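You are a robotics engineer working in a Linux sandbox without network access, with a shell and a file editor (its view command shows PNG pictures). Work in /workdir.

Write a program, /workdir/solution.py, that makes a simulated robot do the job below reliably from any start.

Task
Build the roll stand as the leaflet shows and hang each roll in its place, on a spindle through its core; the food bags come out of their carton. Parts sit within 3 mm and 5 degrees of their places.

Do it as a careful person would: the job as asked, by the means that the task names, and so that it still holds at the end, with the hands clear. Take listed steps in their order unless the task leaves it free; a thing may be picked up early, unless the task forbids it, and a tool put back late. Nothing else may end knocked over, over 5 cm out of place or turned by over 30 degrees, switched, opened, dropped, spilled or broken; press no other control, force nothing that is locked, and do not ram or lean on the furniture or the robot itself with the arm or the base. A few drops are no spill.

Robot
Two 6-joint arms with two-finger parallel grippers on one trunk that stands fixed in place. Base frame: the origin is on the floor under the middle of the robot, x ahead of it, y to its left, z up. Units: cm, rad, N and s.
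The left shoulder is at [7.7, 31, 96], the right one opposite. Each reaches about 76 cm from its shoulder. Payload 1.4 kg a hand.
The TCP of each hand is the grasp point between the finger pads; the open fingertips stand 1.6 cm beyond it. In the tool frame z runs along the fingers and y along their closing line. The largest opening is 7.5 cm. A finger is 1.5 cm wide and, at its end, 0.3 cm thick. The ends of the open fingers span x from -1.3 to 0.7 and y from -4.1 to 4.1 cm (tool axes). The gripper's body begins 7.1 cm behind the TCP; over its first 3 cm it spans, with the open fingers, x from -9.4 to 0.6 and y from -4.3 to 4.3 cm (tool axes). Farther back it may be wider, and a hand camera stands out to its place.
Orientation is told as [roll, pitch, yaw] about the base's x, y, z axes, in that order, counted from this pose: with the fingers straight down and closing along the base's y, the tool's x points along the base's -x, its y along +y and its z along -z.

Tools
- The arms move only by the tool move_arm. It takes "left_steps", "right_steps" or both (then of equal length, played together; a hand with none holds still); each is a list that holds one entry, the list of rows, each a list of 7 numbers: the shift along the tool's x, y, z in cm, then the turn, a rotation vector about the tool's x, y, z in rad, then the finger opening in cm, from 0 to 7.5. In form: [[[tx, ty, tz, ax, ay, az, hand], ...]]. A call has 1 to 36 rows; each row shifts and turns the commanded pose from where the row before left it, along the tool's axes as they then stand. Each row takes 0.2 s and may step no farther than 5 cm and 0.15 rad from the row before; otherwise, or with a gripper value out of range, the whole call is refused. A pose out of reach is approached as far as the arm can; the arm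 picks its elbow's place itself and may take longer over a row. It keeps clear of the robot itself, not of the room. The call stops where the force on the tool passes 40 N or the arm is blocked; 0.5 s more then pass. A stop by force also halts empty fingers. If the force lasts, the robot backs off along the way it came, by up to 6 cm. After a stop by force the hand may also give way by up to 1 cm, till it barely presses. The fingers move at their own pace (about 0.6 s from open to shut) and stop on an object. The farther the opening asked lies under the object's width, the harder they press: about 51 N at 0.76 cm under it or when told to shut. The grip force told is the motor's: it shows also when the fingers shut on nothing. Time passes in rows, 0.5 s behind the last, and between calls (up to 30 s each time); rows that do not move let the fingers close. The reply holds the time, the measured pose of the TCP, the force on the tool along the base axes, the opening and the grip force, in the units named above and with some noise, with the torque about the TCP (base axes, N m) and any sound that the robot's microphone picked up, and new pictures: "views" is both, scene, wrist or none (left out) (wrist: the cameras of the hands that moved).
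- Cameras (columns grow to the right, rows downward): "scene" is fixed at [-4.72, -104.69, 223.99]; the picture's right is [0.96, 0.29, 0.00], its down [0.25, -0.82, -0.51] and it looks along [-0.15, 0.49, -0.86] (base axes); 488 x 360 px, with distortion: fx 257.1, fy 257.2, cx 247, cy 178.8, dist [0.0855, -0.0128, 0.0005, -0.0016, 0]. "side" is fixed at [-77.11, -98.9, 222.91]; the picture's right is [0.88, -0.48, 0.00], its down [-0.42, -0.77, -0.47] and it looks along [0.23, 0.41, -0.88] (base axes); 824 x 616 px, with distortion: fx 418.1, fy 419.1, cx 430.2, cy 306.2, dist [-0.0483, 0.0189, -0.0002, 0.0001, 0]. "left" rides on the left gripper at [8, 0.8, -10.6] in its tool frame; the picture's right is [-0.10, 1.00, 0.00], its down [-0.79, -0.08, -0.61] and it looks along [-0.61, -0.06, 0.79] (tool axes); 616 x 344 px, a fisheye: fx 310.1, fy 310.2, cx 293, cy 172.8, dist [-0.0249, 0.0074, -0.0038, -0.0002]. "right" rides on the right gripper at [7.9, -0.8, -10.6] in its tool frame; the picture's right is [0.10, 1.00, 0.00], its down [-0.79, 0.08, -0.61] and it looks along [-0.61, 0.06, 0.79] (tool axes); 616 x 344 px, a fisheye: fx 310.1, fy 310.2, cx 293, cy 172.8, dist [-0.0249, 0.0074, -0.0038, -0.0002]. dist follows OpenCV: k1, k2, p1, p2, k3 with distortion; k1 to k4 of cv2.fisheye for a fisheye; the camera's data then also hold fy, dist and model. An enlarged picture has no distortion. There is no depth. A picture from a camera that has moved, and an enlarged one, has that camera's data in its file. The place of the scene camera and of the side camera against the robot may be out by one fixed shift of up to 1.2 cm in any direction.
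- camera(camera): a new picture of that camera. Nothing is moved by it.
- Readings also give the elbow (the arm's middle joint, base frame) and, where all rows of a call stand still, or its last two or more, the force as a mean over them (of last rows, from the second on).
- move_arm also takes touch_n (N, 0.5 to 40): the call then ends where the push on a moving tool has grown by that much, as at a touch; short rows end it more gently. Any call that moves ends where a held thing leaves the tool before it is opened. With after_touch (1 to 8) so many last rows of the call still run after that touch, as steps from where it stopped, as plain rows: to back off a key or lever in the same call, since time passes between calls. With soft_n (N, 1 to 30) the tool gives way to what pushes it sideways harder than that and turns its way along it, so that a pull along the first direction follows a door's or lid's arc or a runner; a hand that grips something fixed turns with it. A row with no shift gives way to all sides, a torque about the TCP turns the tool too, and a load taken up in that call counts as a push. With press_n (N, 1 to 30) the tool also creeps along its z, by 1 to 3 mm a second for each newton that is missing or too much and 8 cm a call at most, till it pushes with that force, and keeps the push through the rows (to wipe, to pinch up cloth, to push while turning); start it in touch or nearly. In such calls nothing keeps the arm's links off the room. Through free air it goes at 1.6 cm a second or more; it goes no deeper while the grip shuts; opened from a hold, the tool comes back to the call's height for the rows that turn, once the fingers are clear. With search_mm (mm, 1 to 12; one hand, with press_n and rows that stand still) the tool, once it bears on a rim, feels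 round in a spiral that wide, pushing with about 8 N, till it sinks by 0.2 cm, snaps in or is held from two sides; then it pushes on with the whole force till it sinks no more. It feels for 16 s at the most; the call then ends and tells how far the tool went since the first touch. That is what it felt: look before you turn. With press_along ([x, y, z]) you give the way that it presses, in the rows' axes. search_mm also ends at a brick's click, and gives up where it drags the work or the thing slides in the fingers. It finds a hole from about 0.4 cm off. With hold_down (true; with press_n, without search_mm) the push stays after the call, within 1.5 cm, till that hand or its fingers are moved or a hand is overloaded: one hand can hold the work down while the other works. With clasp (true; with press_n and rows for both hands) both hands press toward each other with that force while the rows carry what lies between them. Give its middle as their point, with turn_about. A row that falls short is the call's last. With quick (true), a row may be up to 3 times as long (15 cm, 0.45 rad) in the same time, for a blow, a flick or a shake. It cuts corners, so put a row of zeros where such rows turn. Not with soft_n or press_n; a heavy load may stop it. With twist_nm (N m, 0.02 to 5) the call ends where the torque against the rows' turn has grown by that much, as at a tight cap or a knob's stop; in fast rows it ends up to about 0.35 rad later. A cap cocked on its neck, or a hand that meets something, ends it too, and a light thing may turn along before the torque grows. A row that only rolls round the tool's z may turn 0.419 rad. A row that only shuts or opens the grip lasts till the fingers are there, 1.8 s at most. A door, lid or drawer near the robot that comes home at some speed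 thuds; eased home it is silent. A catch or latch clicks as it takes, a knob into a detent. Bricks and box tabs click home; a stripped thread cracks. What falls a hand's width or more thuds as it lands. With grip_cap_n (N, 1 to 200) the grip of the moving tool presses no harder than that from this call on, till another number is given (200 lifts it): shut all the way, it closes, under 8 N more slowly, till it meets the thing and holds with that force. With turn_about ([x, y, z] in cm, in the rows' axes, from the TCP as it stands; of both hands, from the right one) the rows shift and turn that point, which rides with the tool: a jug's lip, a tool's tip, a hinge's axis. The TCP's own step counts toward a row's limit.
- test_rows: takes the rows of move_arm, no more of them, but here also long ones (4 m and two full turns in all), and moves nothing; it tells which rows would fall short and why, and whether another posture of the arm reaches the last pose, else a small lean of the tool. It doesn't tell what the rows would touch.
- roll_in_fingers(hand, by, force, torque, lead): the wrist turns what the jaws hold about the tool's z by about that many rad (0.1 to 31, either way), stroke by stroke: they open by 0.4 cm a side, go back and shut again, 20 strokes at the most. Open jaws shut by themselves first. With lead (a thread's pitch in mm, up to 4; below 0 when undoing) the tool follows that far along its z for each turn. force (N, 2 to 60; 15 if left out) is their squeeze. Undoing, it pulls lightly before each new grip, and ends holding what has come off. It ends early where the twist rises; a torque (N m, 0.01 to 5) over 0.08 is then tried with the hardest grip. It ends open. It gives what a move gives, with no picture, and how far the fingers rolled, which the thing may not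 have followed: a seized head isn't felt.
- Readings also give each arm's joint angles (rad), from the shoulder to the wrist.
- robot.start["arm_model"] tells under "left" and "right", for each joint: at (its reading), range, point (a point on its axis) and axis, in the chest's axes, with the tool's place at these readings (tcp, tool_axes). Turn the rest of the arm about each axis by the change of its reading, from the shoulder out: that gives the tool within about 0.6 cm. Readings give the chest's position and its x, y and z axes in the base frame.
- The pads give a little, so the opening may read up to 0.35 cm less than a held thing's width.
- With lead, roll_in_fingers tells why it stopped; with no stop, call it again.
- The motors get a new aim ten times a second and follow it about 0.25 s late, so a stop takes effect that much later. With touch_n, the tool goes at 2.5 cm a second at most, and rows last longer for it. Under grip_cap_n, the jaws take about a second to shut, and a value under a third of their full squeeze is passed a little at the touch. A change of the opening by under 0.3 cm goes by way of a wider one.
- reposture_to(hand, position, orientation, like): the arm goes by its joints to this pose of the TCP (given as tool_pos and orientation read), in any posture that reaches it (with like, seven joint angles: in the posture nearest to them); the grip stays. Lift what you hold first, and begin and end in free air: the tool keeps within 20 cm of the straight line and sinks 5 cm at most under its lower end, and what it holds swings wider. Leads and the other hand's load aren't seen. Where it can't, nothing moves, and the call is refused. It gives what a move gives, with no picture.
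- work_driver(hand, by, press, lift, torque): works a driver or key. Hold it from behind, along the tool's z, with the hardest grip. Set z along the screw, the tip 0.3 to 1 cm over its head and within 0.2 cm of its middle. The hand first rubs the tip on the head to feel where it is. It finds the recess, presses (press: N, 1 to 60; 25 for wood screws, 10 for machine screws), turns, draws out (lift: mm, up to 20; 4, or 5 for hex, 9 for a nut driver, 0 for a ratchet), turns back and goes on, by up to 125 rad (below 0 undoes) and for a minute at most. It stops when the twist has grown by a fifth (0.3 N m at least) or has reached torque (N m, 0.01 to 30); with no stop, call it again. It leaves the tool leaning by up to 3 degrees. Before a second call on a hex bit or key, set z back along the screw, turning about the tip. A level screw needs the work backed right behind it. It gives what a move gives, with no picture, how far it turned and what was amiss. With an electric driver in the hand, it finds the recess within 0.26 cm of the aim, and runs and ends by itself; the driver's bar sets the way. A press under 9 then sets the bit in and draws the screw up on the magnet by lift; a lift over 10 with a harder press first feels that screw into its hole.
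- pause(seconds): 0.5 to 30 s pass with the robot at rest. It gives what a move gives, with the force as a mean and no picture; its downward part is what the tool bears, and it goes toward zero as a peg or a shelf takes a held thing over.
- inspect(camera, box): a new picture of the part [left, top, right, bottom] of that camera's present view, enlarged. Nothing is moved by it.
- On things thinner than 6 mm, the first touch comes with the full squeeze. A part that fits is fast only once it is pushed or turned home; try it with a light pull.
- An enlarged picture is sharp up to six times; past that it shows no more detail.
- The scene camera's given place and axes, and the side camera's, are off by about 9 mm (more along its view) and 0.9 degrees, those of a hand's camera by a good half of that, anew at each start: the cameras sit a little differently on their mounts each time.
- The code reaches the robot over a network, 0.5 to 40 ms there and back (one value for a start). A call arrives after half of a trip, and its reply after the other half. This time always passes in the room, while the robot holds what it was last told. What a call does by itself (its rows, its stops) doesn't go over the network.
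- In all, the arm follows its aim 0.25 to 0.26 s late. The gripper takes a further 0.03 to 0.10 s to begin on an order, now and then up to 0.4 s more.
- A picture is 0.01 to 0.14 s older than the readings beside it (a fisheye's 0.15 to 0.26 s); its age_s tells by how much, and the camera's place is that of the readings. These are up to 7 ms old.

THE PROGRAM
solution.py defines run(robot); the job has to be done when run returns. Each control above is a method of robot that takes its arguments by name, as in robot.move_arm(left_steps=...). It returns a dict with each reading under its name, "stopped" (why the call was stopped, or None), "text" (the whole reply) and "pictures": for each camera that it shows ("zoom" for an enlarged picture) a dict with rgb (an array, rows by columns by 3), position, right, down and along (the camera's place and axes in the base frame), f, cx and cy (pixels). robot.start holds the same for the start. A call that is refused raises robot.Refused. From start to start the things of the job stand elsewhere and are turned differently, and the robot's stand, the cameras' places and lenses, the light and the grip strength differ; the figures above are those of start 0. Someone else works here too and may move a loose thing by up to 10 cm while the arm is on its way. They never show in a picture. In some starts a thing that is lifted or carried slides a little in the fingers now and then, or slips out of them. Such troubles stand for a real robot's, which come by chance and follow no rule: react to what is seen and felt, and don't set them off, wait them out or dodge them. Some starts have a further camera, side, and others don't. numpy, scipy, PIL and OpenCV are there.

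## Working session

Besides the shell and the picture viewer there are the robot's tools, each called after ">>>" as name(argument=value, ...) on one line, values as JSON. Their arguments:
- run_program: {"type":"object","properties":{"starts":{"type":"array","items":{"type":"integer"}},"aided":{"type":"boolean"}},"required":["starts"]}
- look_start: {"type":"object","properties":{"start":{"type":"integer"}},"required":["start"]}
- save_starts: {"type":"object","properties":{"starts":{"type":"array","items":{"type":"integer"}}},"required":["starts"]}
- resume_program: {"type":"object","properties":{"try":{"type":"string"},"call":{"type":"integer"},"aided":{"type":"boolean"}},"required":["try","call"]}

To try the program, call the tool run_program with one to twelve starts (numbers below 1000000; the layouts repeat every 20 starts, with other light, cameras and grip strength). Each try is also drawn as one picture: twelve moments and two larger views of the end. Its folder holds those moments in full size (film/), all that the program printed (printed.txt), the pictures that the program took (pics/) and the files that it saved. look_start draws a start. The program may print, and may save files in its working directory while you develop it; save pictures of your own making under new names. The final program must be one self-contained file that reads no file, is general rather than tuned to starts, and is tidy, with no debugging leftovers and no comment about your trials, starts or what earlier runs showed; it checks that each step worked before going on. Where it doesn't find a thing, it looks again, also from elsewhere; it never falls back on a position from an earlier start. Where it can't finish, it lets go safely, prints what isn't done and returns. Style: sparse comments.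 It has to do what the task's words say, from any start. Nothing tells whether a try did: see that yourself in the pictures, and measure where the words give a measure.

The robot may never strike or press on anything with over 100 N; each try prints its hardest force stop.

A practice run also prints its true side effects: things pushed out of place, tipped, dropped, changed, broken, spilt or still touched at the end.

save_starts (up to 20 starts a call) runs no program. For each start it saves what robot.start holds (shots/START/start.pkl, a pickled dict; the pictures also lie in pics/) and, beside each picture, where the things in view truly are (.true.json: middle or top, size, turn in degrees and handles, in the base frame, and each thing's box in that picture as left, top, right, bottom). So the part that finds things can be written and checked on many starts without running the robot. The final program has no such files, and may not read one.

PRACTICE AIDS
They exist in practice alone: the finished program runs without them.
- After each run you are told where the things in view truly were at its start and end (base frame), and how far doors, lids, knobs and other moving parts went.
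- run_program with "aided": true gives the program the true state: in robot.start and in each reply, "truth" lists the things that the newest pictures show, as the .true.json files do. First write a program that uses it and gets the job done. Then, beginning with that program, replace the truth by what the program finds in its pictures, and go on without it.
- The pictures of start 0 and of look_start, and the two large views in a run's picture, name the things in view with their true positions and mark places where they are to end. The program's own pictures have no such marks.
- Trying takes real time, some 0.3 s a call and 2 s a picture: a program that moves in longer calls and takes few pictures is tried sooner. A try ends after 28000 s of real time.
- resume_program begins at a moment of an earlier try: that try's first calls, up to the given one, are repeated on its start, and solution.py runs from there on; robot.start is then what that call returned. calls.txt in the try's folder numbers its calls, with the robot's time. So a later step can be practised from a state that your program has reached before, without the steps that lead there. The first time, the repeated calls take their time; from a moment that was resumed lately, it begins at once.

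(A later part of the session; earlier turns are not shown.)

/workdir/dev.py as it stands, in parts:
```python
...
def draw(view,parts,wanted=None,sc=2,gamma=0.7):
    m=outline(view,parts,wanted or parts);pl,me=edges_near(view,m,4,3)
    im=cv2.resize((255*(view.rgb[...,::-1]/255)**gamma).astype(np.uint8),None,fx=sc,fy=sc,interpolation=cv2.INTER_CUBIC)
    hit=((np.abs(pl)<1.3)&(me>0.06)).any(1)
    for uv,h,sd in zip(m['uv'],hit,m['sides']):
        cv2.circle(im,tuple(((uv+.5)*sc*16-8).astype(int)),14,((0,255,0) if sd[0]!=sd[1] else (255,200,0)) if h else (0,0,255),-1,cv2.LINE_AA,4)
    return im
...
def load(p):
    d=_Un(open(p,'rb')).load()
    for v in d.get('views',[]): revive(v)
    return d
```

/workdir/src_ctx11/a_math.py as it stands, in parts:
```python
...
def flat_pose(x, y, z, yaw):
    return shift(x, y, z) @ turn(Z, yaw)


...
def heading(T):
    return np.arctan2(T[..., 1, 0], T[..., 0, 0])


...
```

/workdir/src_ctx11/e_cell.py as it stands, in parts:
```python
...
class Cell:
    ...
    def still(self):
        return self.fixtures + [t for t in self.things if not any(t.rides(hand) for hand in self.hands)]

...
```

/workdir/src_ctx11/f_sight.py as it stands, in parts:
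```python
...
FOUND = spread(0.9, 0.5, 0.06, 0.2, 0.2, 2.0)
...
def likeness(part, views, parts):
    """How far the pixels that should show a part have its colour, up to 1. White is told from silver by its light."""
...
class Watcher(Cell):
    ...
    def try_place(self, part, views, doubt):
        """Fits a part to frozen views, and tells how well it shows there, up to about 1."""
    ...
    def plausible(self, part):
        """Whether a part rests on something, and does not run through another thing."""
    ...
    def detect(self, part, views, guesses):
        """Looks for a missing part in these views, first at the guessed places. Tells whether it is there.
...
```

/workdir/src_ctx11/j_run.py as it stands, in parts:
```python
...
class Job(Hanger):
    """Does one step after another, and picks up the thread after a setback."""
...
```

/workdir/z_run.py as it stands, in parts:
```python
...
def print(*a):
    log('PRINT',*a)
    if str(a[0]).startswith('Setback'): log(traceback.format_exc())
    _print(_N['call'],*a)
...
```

View /workdir/v/a.png

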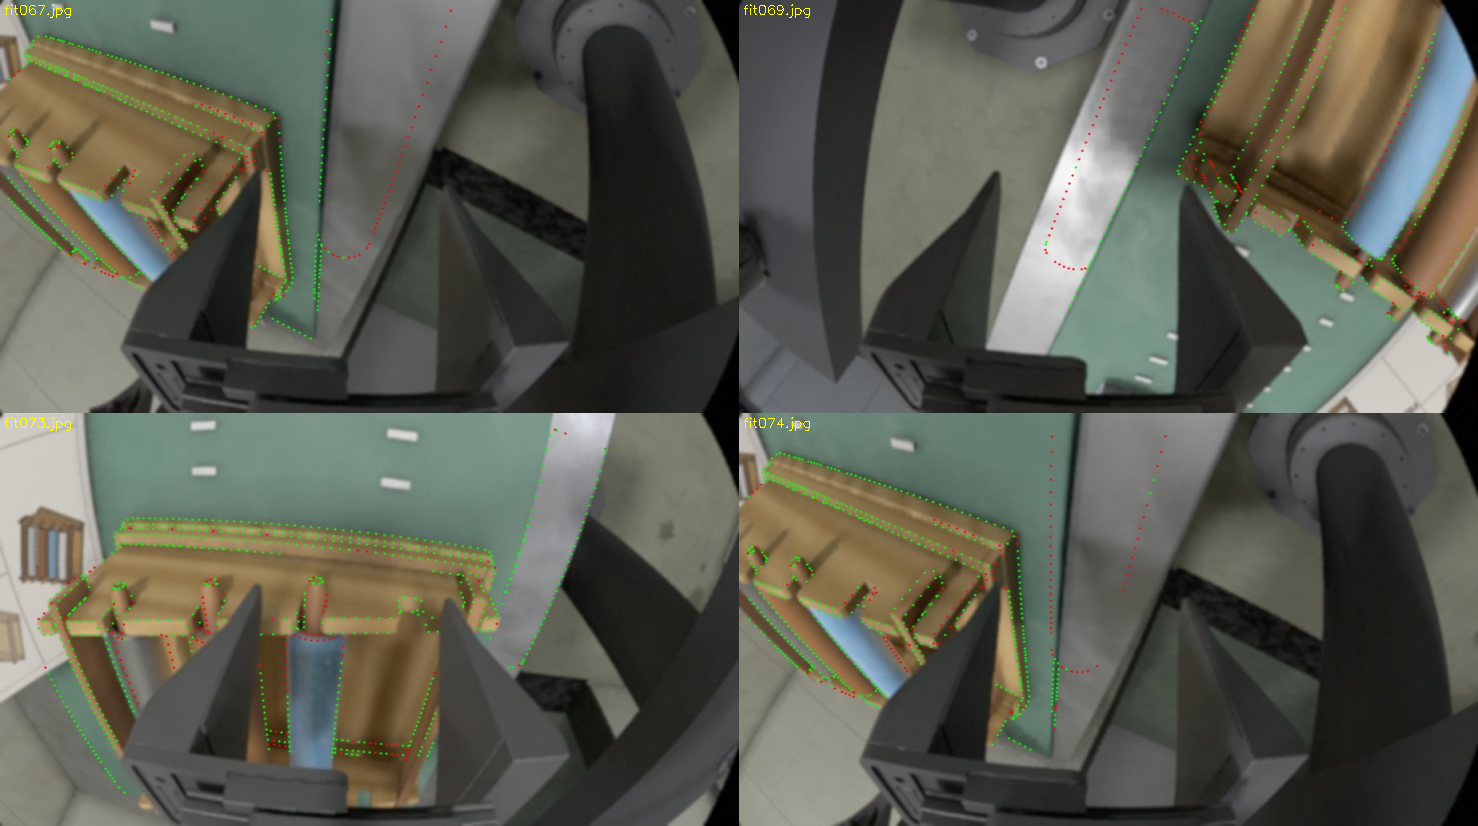

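```bash
cd /workdir && cat src/f_sight.py
```

```text
# ---------------------------------------------------------------- finding

# How unsure a part's pose is: when it has just been seen, when it may have been nudged, and when it has been found.
SEEN = spread(0.06, 0.06, 0.02, 0.05, 0.05, 0.2)
NUDGED = spread(0.35, 0.3, 0.06, 0.2, 0.2, 1.2)
FOUND = spread(0.9, 0.5, 0.06, 0.2, 0.2, 2.0)
ROLLING = spread(0, 0, 0.1, 0, 0.5, 0)
DROPPED = spread(0, 0, 0.5, 8.0, 2.5, 0)
ASTRAY = spread(0.9, 0.9, 0.9, 1.5, 1.5, 1.5)
GRIPPED = spread(0.3, 0.08, 0.3, 0.8, 2.0, 0.7)
REGIONS = [(-20, 14, -58, -34), (-20, 16, -42, -14), (-17, 17, -17, 17), (-17, 17, 14, 44), (-17, 20, 38, 57),
           (12, 36, 0, 44)]
CONTAINERS = {"white": ["carton"], "spindle": list(ROLLS)}


def racked(board):
    """The parts that the board's racks hold."""
    places = [("panel", PANEL, RACK_PANELS, 0.3), ("rail", RAIL, RACK_RAILS, 0.8), ("spindle", SPINDLE, RACK_SPINDLES, 1.8)]
    return [Part(name, shape, shift(0, y, z), board) for name, shape, ys, z in places for y in ys]


def laid_out(board):
    """The loose things at the places that the board has for them."""
    rolls = [Part(name, shape, shift(0, CRADLES[name], shape.radius), board) for name, shape in ROLLS.items()]
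    return [Part("base", BASE, shift(), board), Part("carton", CARTON, shift(0.3, CRADLES["white"]), board)] + rolls[:3]


def rests(part):
    """The places in the board's racks and cradles for a part of this kind."""
    if part.name in ROLLS:
        return shift(0, list(CRADLES.values())[:3], part.shape.radius)
    return np.array([other.place for other in racked(None) + laid_out(None) if other.name == part.name])


def lying(part, cov):
    """A covariance in level axes, told in the axes of a part that may lie on its side."""
    return carried(cov, inv(unspun(part.pose)) @ part.pose)


def unsure(part):
    """How far a part may be from where it was last seen, if it has crept a little."""
    crept = carried(GRIPPED, part.place) if isinstance(part.holder, Hand) else lying(part, NUDGED)
    return crept if part.doubt is None else crept + part.doubt


def loosened(part, cov):
    """A round part has no turn about its axis to find, but may lie a little higher or lower."""
    if not isinstance(part.shape, Rod):
        return cov
    return (cov + ROLLING) * np.outer([1, 1, 1, 0, 1, 1], [1, 1, 1, 0, 1, 1])


def likeness(part, views, parts):
    """How far the pixels that should show a part have its colour, up to 1. White is told from silver by its light."""
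    colours, lights = [np.zeros(1)], [np.zeros(1)]
    for view in views:
        uv = view.grid(4).reshape(-1, 2)
        uv = uv[cast(view.pose, view.rays(uv), [part])[1] == 0]
        uv = uv[cast(view.pose, view.rays(uv), [part] + parts + view.blockers)[1] == 0]
        colours.append(sample(view.colours, uv) @ (AKIN[part.shape.colours].max(0) > 0.55))
        green = view.rgb[view.colours[..., GREEN] > 0.7]
        if len(green) > 500:
            lights.append(sample(view.rgb, uv)[:, 1] / np.percentile(green[:, 1], 70))
    white = np.clip((np.percentile(np.concatenate(lights), 30) - 0.9) / 0.35, 0, 1)
    return min(1, np.concatenate(colours).mean() / 0.5) * {"white": white, "silver": 1 - white}.get(part.name, 1)


class Watcher(Cell):
    """Finds the things, and keeps track of them and of the hands."""

    def __init__(self, robot):
        super().__init__(robot)
        self.recent = []

    def forget(self, part):
        super().forget(part)
        self.recent = []

    def parts(self):
        return self.still() + self.limbs(*self.hands)

    def named(self, name):
        return [thing for thing in self.things if thing.name == name]

    def shoot(self, *hands, balance=False):
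        rows = {hand.name + "_steps": [[[0.0] * 6 + [hand.opening]]] for hand in hands}
        pictures = self.call("move_arm", views="wrist", **rows)["pictures"]
        for hand in hands:
            self.check_hold(hand)
            hand.gains = white_balance(pictures[hand.name]) if balance else hand.gains
        return [View(pictures[hand.name], hand.camera, hand.gains) for hand in hands]

    def enlarge(self, hand, box):
        zoom = self.robot.inspect(camera=hand.name, box=np.asarray(box, int).tolist())["pictures"]["zoom"]
        return View(zoom, hand.camera, hand.gains)

    def close_ups(self, hands, rod):
        """New views from these hands, and enlarged ones of those ends of a rod that they have in sight."""
        views = self.shoot(*hands)
        for hand in hands:
            p = apply(inv(hand.camera.pose) @ rod.pose, [(-12.2, 0, 0), (12.2, 0, 0)])
            for point in p[hand.lens.shows(p, 15) & in_sight(hand.camera.pose, p - 0.7 * unit(p), self.parts())]:
                half = np.clip(1300 / np.linalg.norm(point), 52, 110)
                middle = np.clip(hand.lens.pixels(point), half, hand.lens.size - half)
                views.append(self.enlarge(hand, np.r_[middle - half, middle + half]))
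        return views

    def look(self, hands, loose=(), views=None):
        """Fits the hands and the loose parts to new pictures; loose tells what is unsure beyond the usual."""
        views = views or self.shoot(*hands)
        wanted, loose = [self.board] + self.things, dict(loose)
        shown = [thing for thing in self.things if thing.doubt is not None and any(
            view.shows(apply(inv(view.pose) @ thing.pose, thing.shape.skin)).any() for view in views)]
        doubts = {thing: loosened(thing, loose.get(thing, thing.doubt)) for thing in shown + list(loose)}
        fit = Fit(views, self.parts(), wanted, {**{hand: hand.doubt() for hand in hands}, **doubts})
        fit.good = True
        for hand, view in zip(hands, views):
            count, share = fit.support([part for part in wanted if not part.rides(hand)], view)
            if count > 30 and share > 0.6:
                hand.learn(fit.doubt(hand))
            else:
                fit.good = False
        for thing in doubts:
            count, share = fit.support([part for part in self.things if part.rides(thing)])
            if share > 0.5 and count > 15 and (fit.good or thing in loose):
                thing.doubt = fit.doubt(thing) + SEEN
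            elif thing not in loose:
                fit.undo(thing)
        return fit

    def recheck(self, hands, doubts, views=None):
        """Looks at parts. Returns the fit if each is about where it was thought to be; wider doubts get a second go."""
        views, movers = views or self.shoot(*hands), [*doubts, *hands]
        before = [mover.place for mover in movers]
        for scale, extra in ((1, 0.0), (9, 0.1)):
            fit = self.look(hands, {part: scale * doubt for part, doubt in doubts.items()}, views)
            if all(fit.shows(part, extra) for part in doubts):
                return fit
            for mover, place in zip(movers, before):
                mover.place = place
        return None

    def examine(self, hands, doubts):
        """A recheck with enlarged views of the ends of the last rod among the parts."""
        rods = [part for part in doubts if isinstance(part.shape, Rod)]
        return self.recheck(hands, doubts, self.close_ups(hands, rods[-1]) if rods else None)

    def vantages(self, hand, groups, span=(19, 32), margin=3.0, steep=0.5, across=0 * X, unlike=(), avoid=()):
        """Tool poses from which this hand's camera sees each group of points from above and across a line, the best first."""
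        points = np.vstack(groups)
        share = block_diag(*[np.full((len(group), 1), 1 / len(group)) for group in groups])
        middle, count = points.mean(0), 3000
        bearing = np.arctan2(*(middle - hand.shoulder())[1::-1])
        yaw, tip, lean = RANDOM.uniform((-1.9, -0.6, -0.4), (1.9, 0.6, 0.9), (count, 3)).T
        poses = turn(Z, bearing + yaw) @ turn(X, tip) @ turn(Y, -lean) @ FINGERS_DOWN
        aim = hand.lens.rays(hand.lens.centre + RANDOM.uniform((-190, -125), (190, -10), (count, 2)))
        seen = apply(hand.camera.place, aim * RANDOM.uniform(*span, (count, 1)))
        poses[:, :3, 3] = middle - np.einsum("nij,nj->ni", poses[:, :3, :3], seen)
        q, room = hand.solve(poses)
        keep = (room > 0.06) & (poses[:, 2, 3] > BOARD_Z + margin)
        poses, q = np.concatenate([hand.pose[None], poses[keep]]), np.vstack([hand.q, q[keep]])
        eyes = poses @ hand.camera.place
        p = apply(inv(eyes), points)
        worth = hand.lens.shows(p, 12) * np.minimum(1.0, span[0] / np.linalg.norm(p, axis=2))
        sights = unit(eyes[:, None, :3, 3] - points)
        worth *= np.clip(sights[..., 2] / steep, 0, 1) ** 3 * (1 - (sights @ across) ** 2) ** 1.5
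        worth *= in_sight(hand.camera.pose, p.reshape(-1, 3), self.limbs(hand)).reshape(worth.shape)
        toil = 0.002 * np.linalg.norm((q - hand.q) * JOINT_LEVERS, axis=1)
        for eye in unlike:
            toil += 0.6 * np.exp(-np.linalg.norm(eyes[:, :3, 3] - eye[:3, 3], axis=1) / 10)

        def merit(k):
            return np.log(worth[k] @ share + 0.02).mean(-1) - toil[k]

        order = []
        for some in np.array_split(np.argsort(-merit(np.arange(len(q)))), len(q) // 150 + 1):
            if len(order) < 50:
                some = some[self.gaps(hand, q[some], parts=self.limbs(self.other(hand)) + list(avoid), far=4.5) > 4]
                order += list(some[self.gaps(hand, q[some], parts=self.still(), far=margin + 0.5) > margin])
        if not order:
            raise Trouble(f"the {hand.name} camera has no place to look from")
        order = order[:70]
        screens = self.still() + self.limbs(self.other(hand)) + list(avoid)
        for k in order:
            worth[k] *= in_sight(eyes[k], p[k], screens)
        return poses[order][np.argsort(-merit(order))]

    def watch(self, hand, groups, **options):
        """Goes to the best vantage point to which there is a way."""
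        goals = self.vantages(hand, groups, **options)
        goal = next((goal for goal in goals[::4] if self.route(hand, goal, 1.5) is not None), goals[0])
        if apart(goal, hand.pose) > 0.1:
            self.travel(hand, goal)

    def patch(self, x0, x1, y0, y1):
        """Points over a part of the table, given in the board's axes."""
        x, y = grid(np.linspace(x0, x1, 5), np.linspace(y0, y1, 6))
        return apply(self.board.pose, np.c_[x, y, np.full(len(x), 3.0)])

    def calibrate(self, hand, view):
        """Finds how the camera sits on its mount, from the outline of the dark fingers. Tells whether it did."""
        given = hand.camera.place
        bright = np.dstack([np.log(view.rgb.mean(-1) + 8), view.colours[..., :GREY].sum(-1)])

        def contrast(d):
            uv = view.pixels(apply(inv(view.pose), marks["point"]) - d[:, None])
            out = marks["normal"] * marks["lit"][:, None]
            return sum(np.tanh(sample(bright, uv + k * out) - sample(bright, uv - k * out)).mean((1, 2)) for k in reaches)

        for reaches, widths in (((2.5, 7), (1.7, 1.7, 3.4)), ((2,), (0.3, 0.4, 0.8))):
            marks = outline(view, hand.body, hand.fingers)
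            hand.camera.place = hand.camera.place @ along(climb(contrast, widths, 3600))
        uv = outline(view, hand.body, hand.fingers)["uv"]
        (left, top), (right, bottom) = np.clip([uv.min(0) - 12, uv.max(0) + 12], 0, view.size)
        middle = (left + right) // 2
        views = [view, self.enlarge(hand, (left, top, middle, bottom)), self.enlarge(hand, (middle, top, right, bottom))]
        fit = Fit(views, hand.body, hand.fingers, {hand.camera: spread(0.15, 0.15, 0.3, 0.1, 0.1, 0.4)})
        found = all(fit.support([finger])[1] > 0.7 for finger in hand.fingers)
        hand.camera.place = hand.camera.place if found else given
        return found

    def sight_board(self, hand, view, guess, widths):
        """Roughly where the board lies and how the camera is tilted, by the colours; and how well they match."""
        eye, uv = view.pose, view.grid(9).reshape(-1, 2)
        rays = view.rays(uv)
        keep = np.isinf(cast(eye, rays, self.limbs(*self.hands))[0]) & (rays @ eye[2, :3] < -0.25) & (rays[:, 2] > 0.5)
        rays, seen = rays[keep], sample(view.colours, uv[keep]).argmax(1)
        ahead = eye[:3, :3] @ unit(np.array([0, -0.3, 1]))
        pivot = along(eye[:3, 3] + ahead * (BOARD_Z - eye[2, 3]) / ahead[2])
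        nominal = Part("board", BOARD, shift())
        fixed = [nominal, Part("leaflet", LEAFLET, shift())] + racked(nominal)
        spots = np.column_stack(grid(np.arange(-30, 50, 0.8), np.arange(-80, 80, 0.8), 0.0))

        def chances(source, scene):
            colour = cast(along(source), unit(spots - source), scene)[2].reshape(100, 200)
            return (AKIN / AKIN.sum(1, keepdims=True))[np.where(colour == OTHER, GREY, colour)]

        def score(d):
            camera = inv(nudge(pivot, d) @ inv(pivot) @ guess) @ eye
            slant = rays @ np.swapaxes(camera[:, :3, :3], 1, 2)
            ground = camera[:, None, :2, 3] - slant[..., :2] / slant[..., 2:] * camera[:, None, 2:3, 3]
            cell = np.clip(((ground - spots[0, :2]) / 0.8).round(), 0, (99, 199)).astype(int)
            return odds[cell[..., 0], cell[..., 1], seen].mean(1)

        for blur, widths in ((2.5, [*widths[:2], 0.1, 0.01, 0.01, widths[2]]), (1.2, [4, 4, 2.5, 0.1, 0.1, 0.1]),
                             (0.7, [2, 2, 1.5, 0.05, 0.05, 0.05])):
            bare, full = (chances((inv(guess) @ eye)[:3, 3], scene) for scene in (fixed, fixed + laid_out(nominal)))
            loose = cv2.GaussianBlur(np.maximum(full - bare, 0), (0, 0), 4)
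            chance = cv2.GaussianBlur(bare, (0, 0), blur) * (1 - loose.sum(-1, keepdims=True)) + loose
            odds = np.log(chance + 0.02)
            best = climb(score, widths)
            merit, guess = score(best[None])[0], nudge(pivot, best) @ inv(pivot) @ guess
        level = nudge(along(eye[:3, 3]), np.r_[0, 0, 0, np.cross(guess[:3, 2], Z)]) @ along(-eye[:3, 3])
        board = flat_pose(*(level @ guess)[:2, 3], BOARD_Z, heading(level @ guess))
        return board, board @ inv(guess) @ eye, merit

    def locate(self, hand, view):
        """Searches widely, by the edges, for the pose of the hand that took a view. Returns its support and the pose."""
        anchors = [part for part in [self.board] + self.things if not part.rides(hand)]
        start, tries = hand.place, []
        for step in self.board.pose @ shift(*grid((0, -2.5, 2.5), (0, -3.3, 3.3, -6.6, 6.6))) @ inv(self.board.pose):
            hand.place = step @ start
            fit = Fit([view], self.parts(), anchors, {hand: ASTRAY})
            (count, share), board_share = fit.support(anchors), fit.support([self.board])[1]
            tries.append((share * (count > 100 and board_share > 0.6), hand.place))
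            if tries[-1][0] > 0.88:
                break
        hand.place = start
        return best_of(tries)

    def take_bearings(self, hand, first):
        """Calibrates a camera and ties its hand to the board. The first hand also fixes the board's place."""
        self.jaws(hand, 6.0)
        tried, calibrated = [], False
        for _ in range(5):
            strips = [self.patch(-17, 14, *ys) for ys in ((-46, -36), (-20, 20), (20, 36), (36, 46))]
            self.watch(hand, strips, span=(36, 48), margin=7.0, steep=0.7, unlike=tried)
            view, = self.shoot(hand, balance=True)
            calibrated = calibrated or self.calibrate(hand, view)
            tried.append(view.pose)
            board, eye, _ = self.sight_board(hand, view, self.board.pose, (6, 6, 0.12))
            self.board.place = board if first else self.board.place
            hand.place = self.board.pose @ inv(board) @ eye @ inv(hand.camera.place)
            share, place = self.locate(hand, view)
            if calibrated and share > 0.72:
                back = along(first * (eye - place @ hand.camera.place)[:3, 3] * (1, 1, 0))
                self.board.place = back @ self.board.place
                hand.restart(back @ place)
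                self.look([hand], views=[view])
                return view.frozen(self.limbs(*self.hands))
            hand.place = hand.pose_at(hand.q)
        raise Trouble(f"the {hand.name} camera does not find the board")

    def candidates(self, part, views):
        """Likely places with their doubts, which are wider for a part that lies on other things."""
        search = Search(part.shape, views, self.still(), self.board.pose)
        for stance in turn(X, [0, np.pi / 2, -np.pi / 2][:3 if part.shape in (PANEL, RAIL) else 1]):
            for place in search.likely(stance, 5):
                low = apply(place, part.shape.skin)[:, 2].min() < ground(*place[:2, 3]) + 0.2
                yield place, FOUND + DROPPED * (not low or abs(place[2, 0]) > 0.01)

    def family(self, part):
        """A part and what is fixed in it."""
        return [part] + [thing for thing in self.things + self.missing if thing.holder is part and thing.doubt is None]

    def try_place(self, part, views, doubt):
        """Fits a part to frozen views, and tells how well it shows there, up to about 1."""
        family, worth = self.family(part), {}
        others = [other for other in self.still() if other not in family]
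        for view in views:
            p = apply(inv(view.pose) @ part.pose, part.shape.skin[::3])
            worth[view] = (view.shows(p) * in_sight(view.pose, p, others + view.blockers) / np.linalg.norm(p, axis=1)).mean()
        views = [view for view in sorted(views, key=worth.get)[-3:] if worth[view] > 0.3 * max(worth.values())]
        if not views:
            return 0.0
        doubts = {part: loosened(part, doubt), **{view.camera: spread(*[0.05] * 3, *[0.1] * 3) for view in views}}
        fit = Fit(views, others + family, family, doubts)
        for view in views:
            fit.undo(view.camera)
        (count, share), (ends, end_share) = (fit.support(family, across=a, clear=0.2) for a in (False, True))
        part.doubt = fit.doubt(part) + 4 * SEEN
        merit = 0.7 * share * min(1, count / 30) + 0.3 * end_share * min(1, ends / 8)
        return merit * (0.5 + 0.5 * likeness(part, views, others + family[1:]))

    def plausible(self, part):
        """Whether a part rests on something, and does not run through another thing."""
        skin = apply(part.pose, part.shape.skin)[None]
        spine = apply(part.pose, (part.shape.low + part.shape.high) / 2 + np.linspace(-9, 9, 37)[:, None] * X)[None]
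        solid = [thing for thing in self.things if thing.name not in CONTAINERS.get(part.name, ())]
        twin = any(np.linalg.norm((inv(other.pose) @ part.pose)[1:3, 3]) < 0.8 for other in self.named(part.name))
        return (not twin and clearance(skin, solid)[0] > -0.45 and clearance(spine, solid)[0] > 0
                and clearance(skin, self.fixtures + self.things)[0] < 0.8)

    def detect(self, part, views, guesses):
        """Looks for a missing part in these views, first at the guessed places. Tells whether it is there.

        A faint likeness counts only when much of the table has been seen.
        """
        least = np.interp(len(views), (2, 8), (0.8, 0.6))
        holder, tries = part.holder, [(least, part.place, part.doubt)]
        part.holder = self.board
        for group in ([(place, FOUND) for place in guesses], self.candidates(part, views)):
            for part.place, doubt in group:
                merit = self.try_place(part, views, lying(part, doubt))
                tries.append((merit * self.plausible(part), part.place, part.doubt))
                if tries[-1][0] > 0.9:
                    break
            if best_of(tries)[0] > 0.8:
                break
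        merit, part.place, part.doubt = best_of(tries)
        part.holder = self.board if merit > least else holder
        return merit > least

    def relocate(self, part, views, bias):
        """Searches these views for a part that has pivoted in the fingers or has slid along itself."""
        views = [view.frozen([limb for limb in self.limbs(*self.hands) if not limb.rides(part)]) for view in views]
        searches = [grid(0, np.arange(-10, 10.1, 2))]
        if part.holder in self.hands:
            searches.insert(0, grid(np.radians(np.arange(-63, 64, 7)), 0))
        for pivots, slides in searches:
            start, doubt, tries = part.place, 5 * unsure(part), [(0.45, part.place, part.doubt)]
            for pivot, slide in zip(pivots, slides):
                part.place = turn(Y, pivot) @ start @ shift(slide)
                merit = self.try_place(part, views, doubt) + bias * (pivot == slide == 0)
                tries.append((merit, part.place, part.doubt))
            _, part.place, part.doubt = best_of(tries)

    def scan(self, region, hands=None):
        """Adds a view of this part of the table to the recent ones. A hand that has gone astray is found again."""
        patch = self.patch(*region)
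        hand = min(hands or self.hands, key=lambda h: np.linalg.norm(patch.mean(0) - h.shoulder()) + 25 * bool(h.held))
        if not hand.held:
            self.jaws(hand, OPEN)
        self.make_room(hand, (along(patch.mean(0) + 15 * Z) @ FINGERS_DOWN)[None])
        self.watch(hand, [patch], span=(28, 44), margin=5.0, steep=0.85, unlike=[view.pose for view in self.recent])
        fit = self.look([hand])
        count, share = fit.support([part for part in fit.wanted if not part.rides(hand)])
        if count > 100 and share < 0.68:
            better, place = self.locate(hand, fit.views[0])
            if better > share + 0.15:
                hand.restart(place)
                fit = self.look([hand], views=fit.views)
        if fit.good:
            self.recent = self.recent[-11:] + [fit.views[0].frozen(self.limbs(*self.hands))]

    def find(self, part, guesses):
        """Looks for a missing part in the recent views, then from one place after another, outward from the first guess."""
        x, y = np.clip(guesses[0][:2, 3], (-6, -48), (12, 44))
        regions = sorted(REGIONS, key=lambda r: abs(np.mean(r[2:]) - y))
        for region in [(x - 16, x + 16, y - 13, y + 13)] * 2 + regions + regions[:3] + [None]:
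            if self.recent and self.detect(part, self.recent, guesses):
                family = self.family(part)
                self.things += family
                self.missing = [thing for thing in self.missing if thing not in family]
                return True
            if region:
                self.scan(region)
        return False

    def find_board(self):
        guess = flat_pose(47, 0, BOARD_Z, 0)
        sights = [self.sight_board(hand, hand.lens, guess, (22, 28, 0.25)) for hand in self.hands]
        self.board.place = max(sights, key=lambda sight: sight[2])[0]
        self.things = racked(self.board)
        self.recent = [self.take_bearings(self.left, True), self.take_bearings(self.right, False)]

    def place_trunk(self):
        """The room's axes are tied to the board; this puts the robot's body where the shoulders are in them."""
        left, right = self.left.shoulder(), self.right.shoulder()
        middle = (left + right - self.left.chain.points[0] - self.right.chain.points[0]) / 2
        self.trunk.place = flat_pose(*middle[:2], 0, np.arctan2(right[0] - left[0], left[1] - right[1]))
```

```bash
cd /workdir && python3 lg.py 028_start133 1 0 40 | cut -c1-160 | grep -v -E "RACK"; ls runs/028_start133/det*; sed -n 100,219p src/b_shapes.py
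```

```text
== runs/028_start133/log.txt
0 find_board
1 watch left
3 calibrate left
5 fit1 0.6s 136:0.96 86:0.89 86:0.94
5 locate left
5 fit2 2.0s 811:0.94
5 fit3 1.7s 811:0.94
6 watch right
8 calibrate right
10 fit4 0.9s 134:0.93 87:0.90 86:0.89
10 locate right
10 fit5 2.2s 574:0.92
10 fit6 2.2s 574:0.92
10 scan
11 watch right
13 fit7 0.3s 63:1.00
13 scan
14 watch right
16 fit8 0.3s 29:0.93
16 scan
17 watch right
19 fit9 0.2s 54:0.96
19 scan
20 watch right
22 fit10 0.3s 47:0.65
22 scan
23 park right
24 watch left
26 fit11 0.7s 284:0.98
26 scan
27 watch left
29 fit12 1.2s 798:0.98
29 scan
30 watch left
32 fit13 1.7s 595:0.95
32 find base
32 FOUND base (0,0,0|0,0,0)
32 find carton
32 FOUND carton (0.3,-40.8,0|0,0,0)
32 find silver
32 FOUND silver (-0.1,-33.5,1.8|0,0,0)
32 find brown
32 FOUND brown (-0.1,-18.9,2.2|0,0,0)
32 find blue
32 FOUND blue (-0.1,-26.3,1.8|0,0,-180)
32 find white
32 FOUND white (-19.7,-13.2,0.8|0,1,90)
32 WRONG white (-8.1,-51.9,0.8) tilt 0 h 4.0 err (-11.6,38.7,0|7.2)
32 STEP t=74
32 fill right panel left panel
32 TAKE left panel x-4.7 z5.4 l0.6 s0.0
33 go left (45.9,40.5,86.9|-180,34,-179) ->  off (0.03,0.04,0.07|0.3,-0.1,0.1) F 4,2,1 w 7.5
35 seek left panel
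36 fit14 1.8s 825:0.98
38 slide left (45.9,40.5,80.5|180,34,-179) ->  off (-0.09,-0.09,-0.04|0,0.1,-0.3) F -4,-1,1 w 2.03
40 lift left
40 slide left (45.7,40.5,84.4|-180,34,-179)
runs/028_start133/det032carton.pkl
runs/028_start133/det032white.pkl
runs/028_start133/det364white.pkl
runs/028_start133/det367white.pkl
runs/028_start133/det371white.pkl
runs/028_start133/det374white.pkl
runs/028_start133/det377white.pkl
runs/028_start133/det380white.pkl
runs/028_start133/det383white.pkl
runs/028_start133/det386white.pkl
        return np.vstack(sides + [self.rims]), np.vstack([np.tile(X, (2 * len(xs), 1)), unit(np.cross(X, self.rims))])


class Roll(Rod):
    """Its ends show the card of the core, and the hole in it."""

    def __init__(self, radius, colour):
        super().__init__(ROLL_HALF, radius, colour)
        self.rims = np.vstack([self.rims, rings([(-ROLL_HALF, CORE_R), (ROLL_HALF, CORE_R)], 24)])

    def cast(self, eye, rays):
        index, far, colour, normal = super().cast(eye, rays)
        hit = eye + rays[index] * np.minimum(far, 999)[:, None]
        end = np.where(np.hypot(hit[:, 1], hit[:, 2]) < CORE_R, HOLE, CARD)
        return index, far, np.where(abs(normal[:, 0]) > 0.9, end, colour), normal


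def panel_top(x):
    return 8.78 + 0.2157 * x


def panel_shape():
    slots = sorted([(x, 0.46, z) for x, z in zip((-RAIL_X, RAIL_X), RAIL_SEATS)]
                   + [(x, 0.7, z) for x, z in zip(SPINDLE_X, SPINDLE_SEATS)])
    solids, foot = [], [(-14, 0.35), (-13.75, 0), (-14, panel_top(-14))]
    for x, half, seat in slots:
        a, b = x - half, x + half
        solids.append(foot + [(a, 0), (a, panel_top(a) - 0.33), (a - 0.2, panel_top(a - 0.2))])
        solids.append([(a, 0), (b, 0), (b, seat), (a, seat)])
        foot = [(b, 0), (b, panel_top(b) - 0.25), (b + 0.2, panel_top(b + 0.2))]
    solids.append(foot + [(13.75, 0), (14, 0.35), (14, panel_top(14))])
    return Shape([(slab(s, 0.5), WOOD) for s in solids])


def rail_shape():
    a, b = GROOVE_Y - 0.57, GROOVE_Y + 0.57
    middle = [(s * x, z) for s in (-1, 1) for x, z in ((a - 0.2, 0), (a, 0.3), (a, 3.2))]
    end = [[(a, NOTCH), (b, NOTCH), (b, 3.2), (a, 3.2)], [(b, 0.3), (b + 0.2, 0), (13, 0), (13, 3.2), (b, 3.2)]]
    return Shape([(slab(middle, 0.4), BROWN)] + [(slab(p, 0.4) * (s, 1, 1), BROWN) for p in end for s in (-1, 1)])


def base_shape():
    plate, inner, outer, end = 1.55, 0.54, 1.48, 14.2
    solids = [box(-14.76, 14.76, -13.06, 13.06, 0.25, plate)]
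    wall = [(inner, plate), (outer, plate), (outer, WALL_TOP), (inner + 0.18, WALL_TOP), (inner, WALL_TOP - 0.2)]
    for y, s in itertools.product((-GROOVE_Y, GROOVE_Y), (-1, 1)):
        solids.append(slab(wall, end)[:, [1, 0, 2]] * (1, s, 1) + (0, y, 0))
        solids.append(box(s * end, s * 14.76, y - outer, y + outer, plate, WALL_TOP))
    solids += [box(-end, end, y - inner, y + inner, plate, FLOOR) for y in (-GROOVE_Y, GROOVE_Y)]
    return Shape([(s, WOOD) for s in solids])


# Where the board's racks hold the parts, across the board from the middle of the base's place.
RACK_SPINDLES, RACK_RAILS, RACK_PANELS = (17.9, 21.2, 24.5, 27.8), (31.1, 34.9), (38.7, 42.5)
CRADLES = {"brown": -18.8, "blue": -26.1, "silver": -33.4, "white": -40.7}


def rack_shape():
    gaps = [(y, 0.75) for y in RACK_SPINDLES] + [(y, 0.55) for y in RACK_RAILS] + [(y, 0.65) for y in RACK_PANELS]
    cuts = [16.4] + [y + s * half for y, half in gaps for s in (-1, 1)] + [43.9]
    return Shape([(box(x - 0.4, x + 0.4, a, b, 0, 2), GREY)
                  for x in (-7.5, 7.5) for a, b in zip(cuts[::2], cuts[1::2])], spacing=0.8)


def finger_shape(side):
    """A finger in the tool's axes with its pad at y = 0, from sections (z, far x, thickness)."""
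    sections = [(1.6, -0.87, 0.27), (0.6, -1.84, 0.48), (-1.2, -2.93, 0.8), (-4.8, -6.0, 2.35), (-5.6, -9.4, 2.45),
                (-7.1, -9.4, 2.45)]
    cuts = [np.array([(x, side * y, z) for x in (far, 0.45) for y in (0.02, thick)]) for z, far, thick in sections]
    shape = Shape([(np.vstack(pair), DARK) for pair in zip(cuts, cuts[1:])], spacing=0.15)
    shape.edge_marks = shape.edge_marks[shape.edge_marks[:, 2] > -3.8]
    tip = [(-0.87, 1.6), (-0.43, 1.6), (0, 1.6), (0.45, 1.6), (0.45, 1.1), (0.45, -0.1), (0.45, -0.6), (-1.55, 0.9)]
    shape.skin = np.vstack([shape.skin, [(x, side * (0.6 - 0.2 * z), z) for x, z in tip]])
    return shape


def upright(radius, x, y, z0, z1):
    return rings([(z0, radius), (z1, radius)], 12)[:, [1, 2, 0]] + (x, y, 0)


def plain(colour, *solids, spacing=9.0):
    """A shape that is in the way, but whose edges are not looked for."""
    return Shape([(points, colour) for points in solids], marked=False, spacing=spacing)


BASE, PANEL, RAIL, RACK = base_shape(), panel_shape(), rail_shape(), rack_shape()
SPINDLE = Rod(SPINDLE_HALF, SPINDLE_R, BROWN, taper=0.55)
ROLLS = {"silver": Roll(1.75, GREY), "brown": Roll(2.15, BROWN), "blue": Roll(1.8, BLUE), "white": Roll(2.0, GREY)}
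CHOCKS = plain(GREY, *[box(x - 1, x + 1, -0.25, 0.25, 0, 0.5) + (0, CRADLES[name] + side * ROLLS[name].radius, 0)
                       for name in ("brown", "blue", "silver") for x in (-7, 7) for side in (-1, 1)])
CARTON = Shape([(box(-10.75, 10.25, -2.7, 2.7, 0, 5.2), GREY),
                (slab([(-10.75, 5.2), (-6.4, 7.2), (-6.37, 7.13), (-10.6, 5.2)], 2.7), BLUE)])
BOARD = Shape([(box(-17.5, 38.5, -45, 45, -1.2, 0), GREEN)], spacing=1.2)
LEAFLET = plain(GREY, slab([(18.6, 0), (38, 0), (38, 26.5)], 21) + (0, -22, 0))
TABLE = plain(GREY, box(-21, 48, -64, 60, -5, TABLE_Z - BOARD_Z))
WALL = plain(OTHER, box(-60, 60, 60, 70, -5, 90))
TRUNK = plain(DARK, box(-16, 16, -44, 44, 79, 85.5), upright(6, 6, 30, 85, 101), upright(6, 6, -30, 85, 101),
              upright(4, -3, 0, 85, 160))
FINGERS = {side: finger_shape(side) for side in (-1, 1)}
PALM = plain(DARK, box(-9.4, 0.6, -4.4, 4.4, -10.1, -5.9), upright(3.3, -4.4, 0, -21, -10.1), spacing=1.0)
CAMERA = plain(DARK, box(6.5, 10.3, -2.3, 2.3, -13.8, -9.6), box(-1, 8, -1.5, 1.5, -16, -12.5), spacing=1.0)


class Part:
    """A shape with its place in the room, or in the axes of the hand or part that holds it."""

    def __init__(self, name, shape, place, holder=None):
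        self.name, self.shape, self.place, self.holder = name, shape, place, holder
        self.doubt, self.home = None, None

    @property
    def pose(self):
        return self.place if self.holder is None else self.holder.pose @ self.place

    def put(self, pose, holder=None):
        self.holder, self.place = holder, pose if holder is None else inv(holder.pose) @ pose

    def rides(self, other):
        """Whether this part goes along when the other part or hand moves."""
        return self is other or (self.holder is not None and self.holder.rides(other))
```

```bash
cd /workdir && cat > t_dd.py <<'E'
import sys
from dev import *
d=load(sys.argv[1]);c=d['cell'];part=d['part'];views=d['views']
tp=Job.try_place
def t(s,part,views,doubt):
    p0=part.place;m=tp(s,part,views,doubt)
    if m>0.2: print(p0[:3,3],'->',part.place[:3,3],round(np.degrees(heading(part.place))),'merit %.2f'%m,'like %.2f'%likeness(part,views,[o for o in s.still() if o is not part]),s.plausible(part))
    return m
Job.try_place=t
print(len(views),c.detect(part,views,d['guesses']),part.place[:3,3])
if len(sys.argv)>2:
    part.place=flat_pose(*map(float,sys.argv[2:5]),np.radians(float(sys.argv[5])));print('truth',c.try_place(part,views,FOUND))
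ims=[draw(v,c.still()+[part],[part],sc=1) for v in views]
while len(ims)%3: ims.append(0*ims[0])
cv2.imwrite('v/a.png',cv2.resize(np.vstack([np.hstack(ims[k:k+3]) for k in range(0,len(ims),3)]),None,fx=0.85,fy=0.85,interpolation=cv2.INTER_AREA))
E
python3 t_dd.py runs/028_start133/det032white.pkl -8.1 -51.9 0.8 173; cat src/f_search.py
```

```text
[  0.  -33.4   2. ] -> [ -0.11 -33.27   1.79] 0 merit 0.28 like 0.00 False
[-19.83 -10.09   0.8 ] -> [-19.72 -10.77   0.73] 90 merit 0.57 like 0.88 True
[ 22.42 -18.82   8.52] -> [ 21.79 -19.25   8.13] 82 merit 0.32 like 1.00 True
[-18.82  -9.81   1.39] -> [-19.66 -10.73   0.62] 89 merit 0.63 like 0.90 True
8 True [-19.66 -10.73   0.62]
[ -8.1 -51.9   0.8] -> [ -8.22 -52.21   0.8 ] 173 merit 0.75 like 1.00 True
truth 0.7474461810451825


# ---------------------------------------------------------------- searching

CELL, SKY = 0.3, 3000.0
TABLE_X, TABLE_Y = np.arange(-32, 44, CELL), np.arange(-66, 61, CELL)


def ground(x, y):
    """The height of the board or the table, in the board's axes."""
    return np.where((x > BOARD.low[0]) & (abs(y) < BOARD.high[1]), 0, TABLE_Z - BOARD_Z)


def traces(view, parts, colours):
    """At half size: the edges that the parts do not explain, as doubled angles; these colours; the parts' distance."""
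    rgb = cv2.resize(view.rgb, None, fx=0.5, fy=0.5, interpolation=cv2.INTER_AREA)
    rays = view.rays(view.grid(2))
    depth, which, _, normal = cast(view.pose, rays.reshape(-1, 3), parts + view.blockers)
    surface = np.float32(2 * which + normal @ (0.2, 0.35, 0.5)).reshape(rgb.shape[:2])
    known = cv2.morphologyEx(surface, cv2.MORPH_GRADIENT, np.ones((3, 3))) > 0.18
    a, b = np.gradient(np.log(rgb + 20), axis=(1, 0))
    edges = np.stack([(a * a - b * b).sum(-1), 2 * (a * b).sum(-1)], -1)
    edges *= ((1 - 0.8 * known) / ((a * a + b * b).sum(-1) + 0.004))[..., None]
    depth = np.minimum(depth, 999).reshape(surface.shape) * view.shows(rays)
    return np.float32(np.dstack([cv2.GaussianBlur(edges, (0, 0), 0.8), view.akin[::2, ::2, colours].max(-1), depth]))


class Search:
    """Lays a bar of a shape's size on the known things all over the table, and asks the views about each place."""

    STATIONS = np.array([-1.15, -1, -0.85, -0.5, -0.17, 0.17, 0.5, 0.85, 1, 1.15])
    LINES = np.array([(-1, -0.7), (-1, 0), (0, 0), (1, 0), (1, 0.7)])

    def __init__(self, shape, views, parts, board):
        self.shape, self.board = shape, board
        self.views = [(view, traces(view, parts, shape.colours)) for view in views]
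        rays = unit(np.column_stack(grid(TABLE_X, TABLE_Y, -SKY)))
        depth = cast(raised(board, SKY), rays, [part for part in parts if part.name not in ("trunk", "wall")])[0]
        self.heights = np.maximum(SKY + rays[:, 2] * depth, -9).reshape(len(TABLE_X), -1)

    def resting(self, spots, size, relief):
        """The bar's poses at these x, y and yaw: it lies on the highest support to each side of its middle."""
        x, y, yaw = spots.T[..., None]
        arms, rows = np.linspace(0.02, 1, 20) * size[0], np.arange(len(spots))
        back, fore = (sample(relief, np.stack([y + s * np.sin(yaw) - TABLE_Y[0], x + s * np.cos(yaw) - TABLE_X[0]], -1) / CELL)
                      for s in (-arms, arms))
        i = back.argmax(1)
        for _ in range(3):
            j = ((fore - back[rows, i, None]) / (arms + arms[i, None])).argmax(1)
            slopes = (fore[rows, j, None] - back) / (arms[j, None] + arms)
            i = slopes.argmin(1)
        slope = slopes[rows, i]
        return flat_pose(*spots.T[:2], back[rows, i] + slope * arms[i], spots[:, 2]) @ turn(Y, -np.arctan(slope))

    def score(self, places, size):
        total = np.tile(np.float32([0, 0.004, 0.01]), (len(places), len(self.LINES), len(self.STATIONS), 1))
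        for view, maps in self.views:
            poses = np.float32(inv(view.pose) @ self.board @ places)
            k = np.flatnonzero(view.shows(poses[:, :3, 3], -40))
            x, y, z, middle = poses[k, :3].transpose(2, 0, 1)
            across = unit(np.cross(x, middle))
            corner = sum(np.sign((across * v).sum(1, keepdims=True)) * half * v for v, half in zip((y, z), size[1:]))
            side = size[1] * across if isinstance(self.shape, Rod) else corner
            lines = middle[:, None] + self.LINES @ np.stack([side, across], 1)
            points = np.float32(lines[:, :, None] + size[0] * self.STATIONS[:, None] * x[:, None, None])
            uv, far = np.float32(view.pixels(points)), np.linalg.norm(points, axis=-1)
            ex, ey, colour, depth = np.moveaxis(sample(maps, uv / 2 - 0.25), -1, 0)
            u, v = np.moveaxis(unit(np.gradient(uv, axis=2)), -1, 0)
            weight = (depth > far - 1.2) * (35 / np.maximum(far, 25)) ** 3
            total[k] += weight[..., None] * np.stack([ex * (v * v - u * u) - 2 * ey * u * v, colour, np.ones_like(u)], -1)
        edge, colour = np.moveaxis(total[..., :2] / total[..., 2:], -1, 0)
        sides, ends = edge[:, [1, 3], 2:-2].mean(2).min(1), -edge[:, 2, [1, -2]].mean(1)
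        inside = colour[:, 2, 2:-2].mean(1)
        outside = 0.75 * colour[:, [0, 4], 2:-2].mean((1, 2)) + 0.25 * colour[:, 2, [0, -1]].mean(1)
        return inside * (1.5 * sides + 0.5 * ends + inside - outside)

    def likely(self, stance, count):
        """The places, in the board's axes, at which the shape in this stance matches the views best."""
        size = abs(apply(stance, self.shape.high - self.shape.low)) / 2
        steps = np.arange(-int(size[2] / CELL), int(size[2] / CELL) + 1) * CELL
        ball = size[2] ** 2 - steps[:, None] ** 2 - steps ** 2
        relief = np.float32(grey_dilation(self.heights, footprint=ball >= 0, structure=np.sqrt(abs(ball))))
        spots = RANDOM.uniform((-21, -62, 0), (26, 59, np.pi), (120000, 3))
        for keep, step in ((500, 1.0), (250, 0.6), (250, 0.3), (2000, 0.0)):
            scores = np.concatenate([self.score(self.resting(some, size, relief), size)
                                     for some in np.array_split(spots, len(spots) // 2000)])
            order = np.argsort(-scores)
            cells = (spots[order] / (3, 3, 0.15)).round()
            spots = spots[order[np.sort(np.unique(cells, axis=0, return_index=True)[1])]][:keep]
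            if step:
                ahead, aside, yaw = RANDOM.normal(size=(3, len(spots), 24)) * step * np.array([2, 0.3, 0.03])[:, None, None]
                c, s = np.cos(spots[:, 2:]), np.sin(spots[:, 2:])
                moves = np.stack([ahead * c - aside * s, ahead * s + aside * c, yaw], -1)
                spots = np.vstack([spots, (spots[:, None] + moves).reshape(-1, 3)])
        places, best = self.resting(spots, size, relief), []
        while len(places) and len(best) < count:
            best.append(places[0])
            near = inv(places[0]) @ places
            places = places[(abs(near[:, 0, 3]) > 4) | (abs(near[:, 1, 3]) > 1) | (abs(near[:, 0, 0]) < 0.99)]
        flips = turn(Z, [0, np.pi][:1 + (self.shape in (CARTON, PANEL, BASE))])
        return (np.array(best)[:, None] @ flips @ stance @ along(-(self.shape.high + self.shape.low) / 2)).reshape(-1, 4, 4)
```

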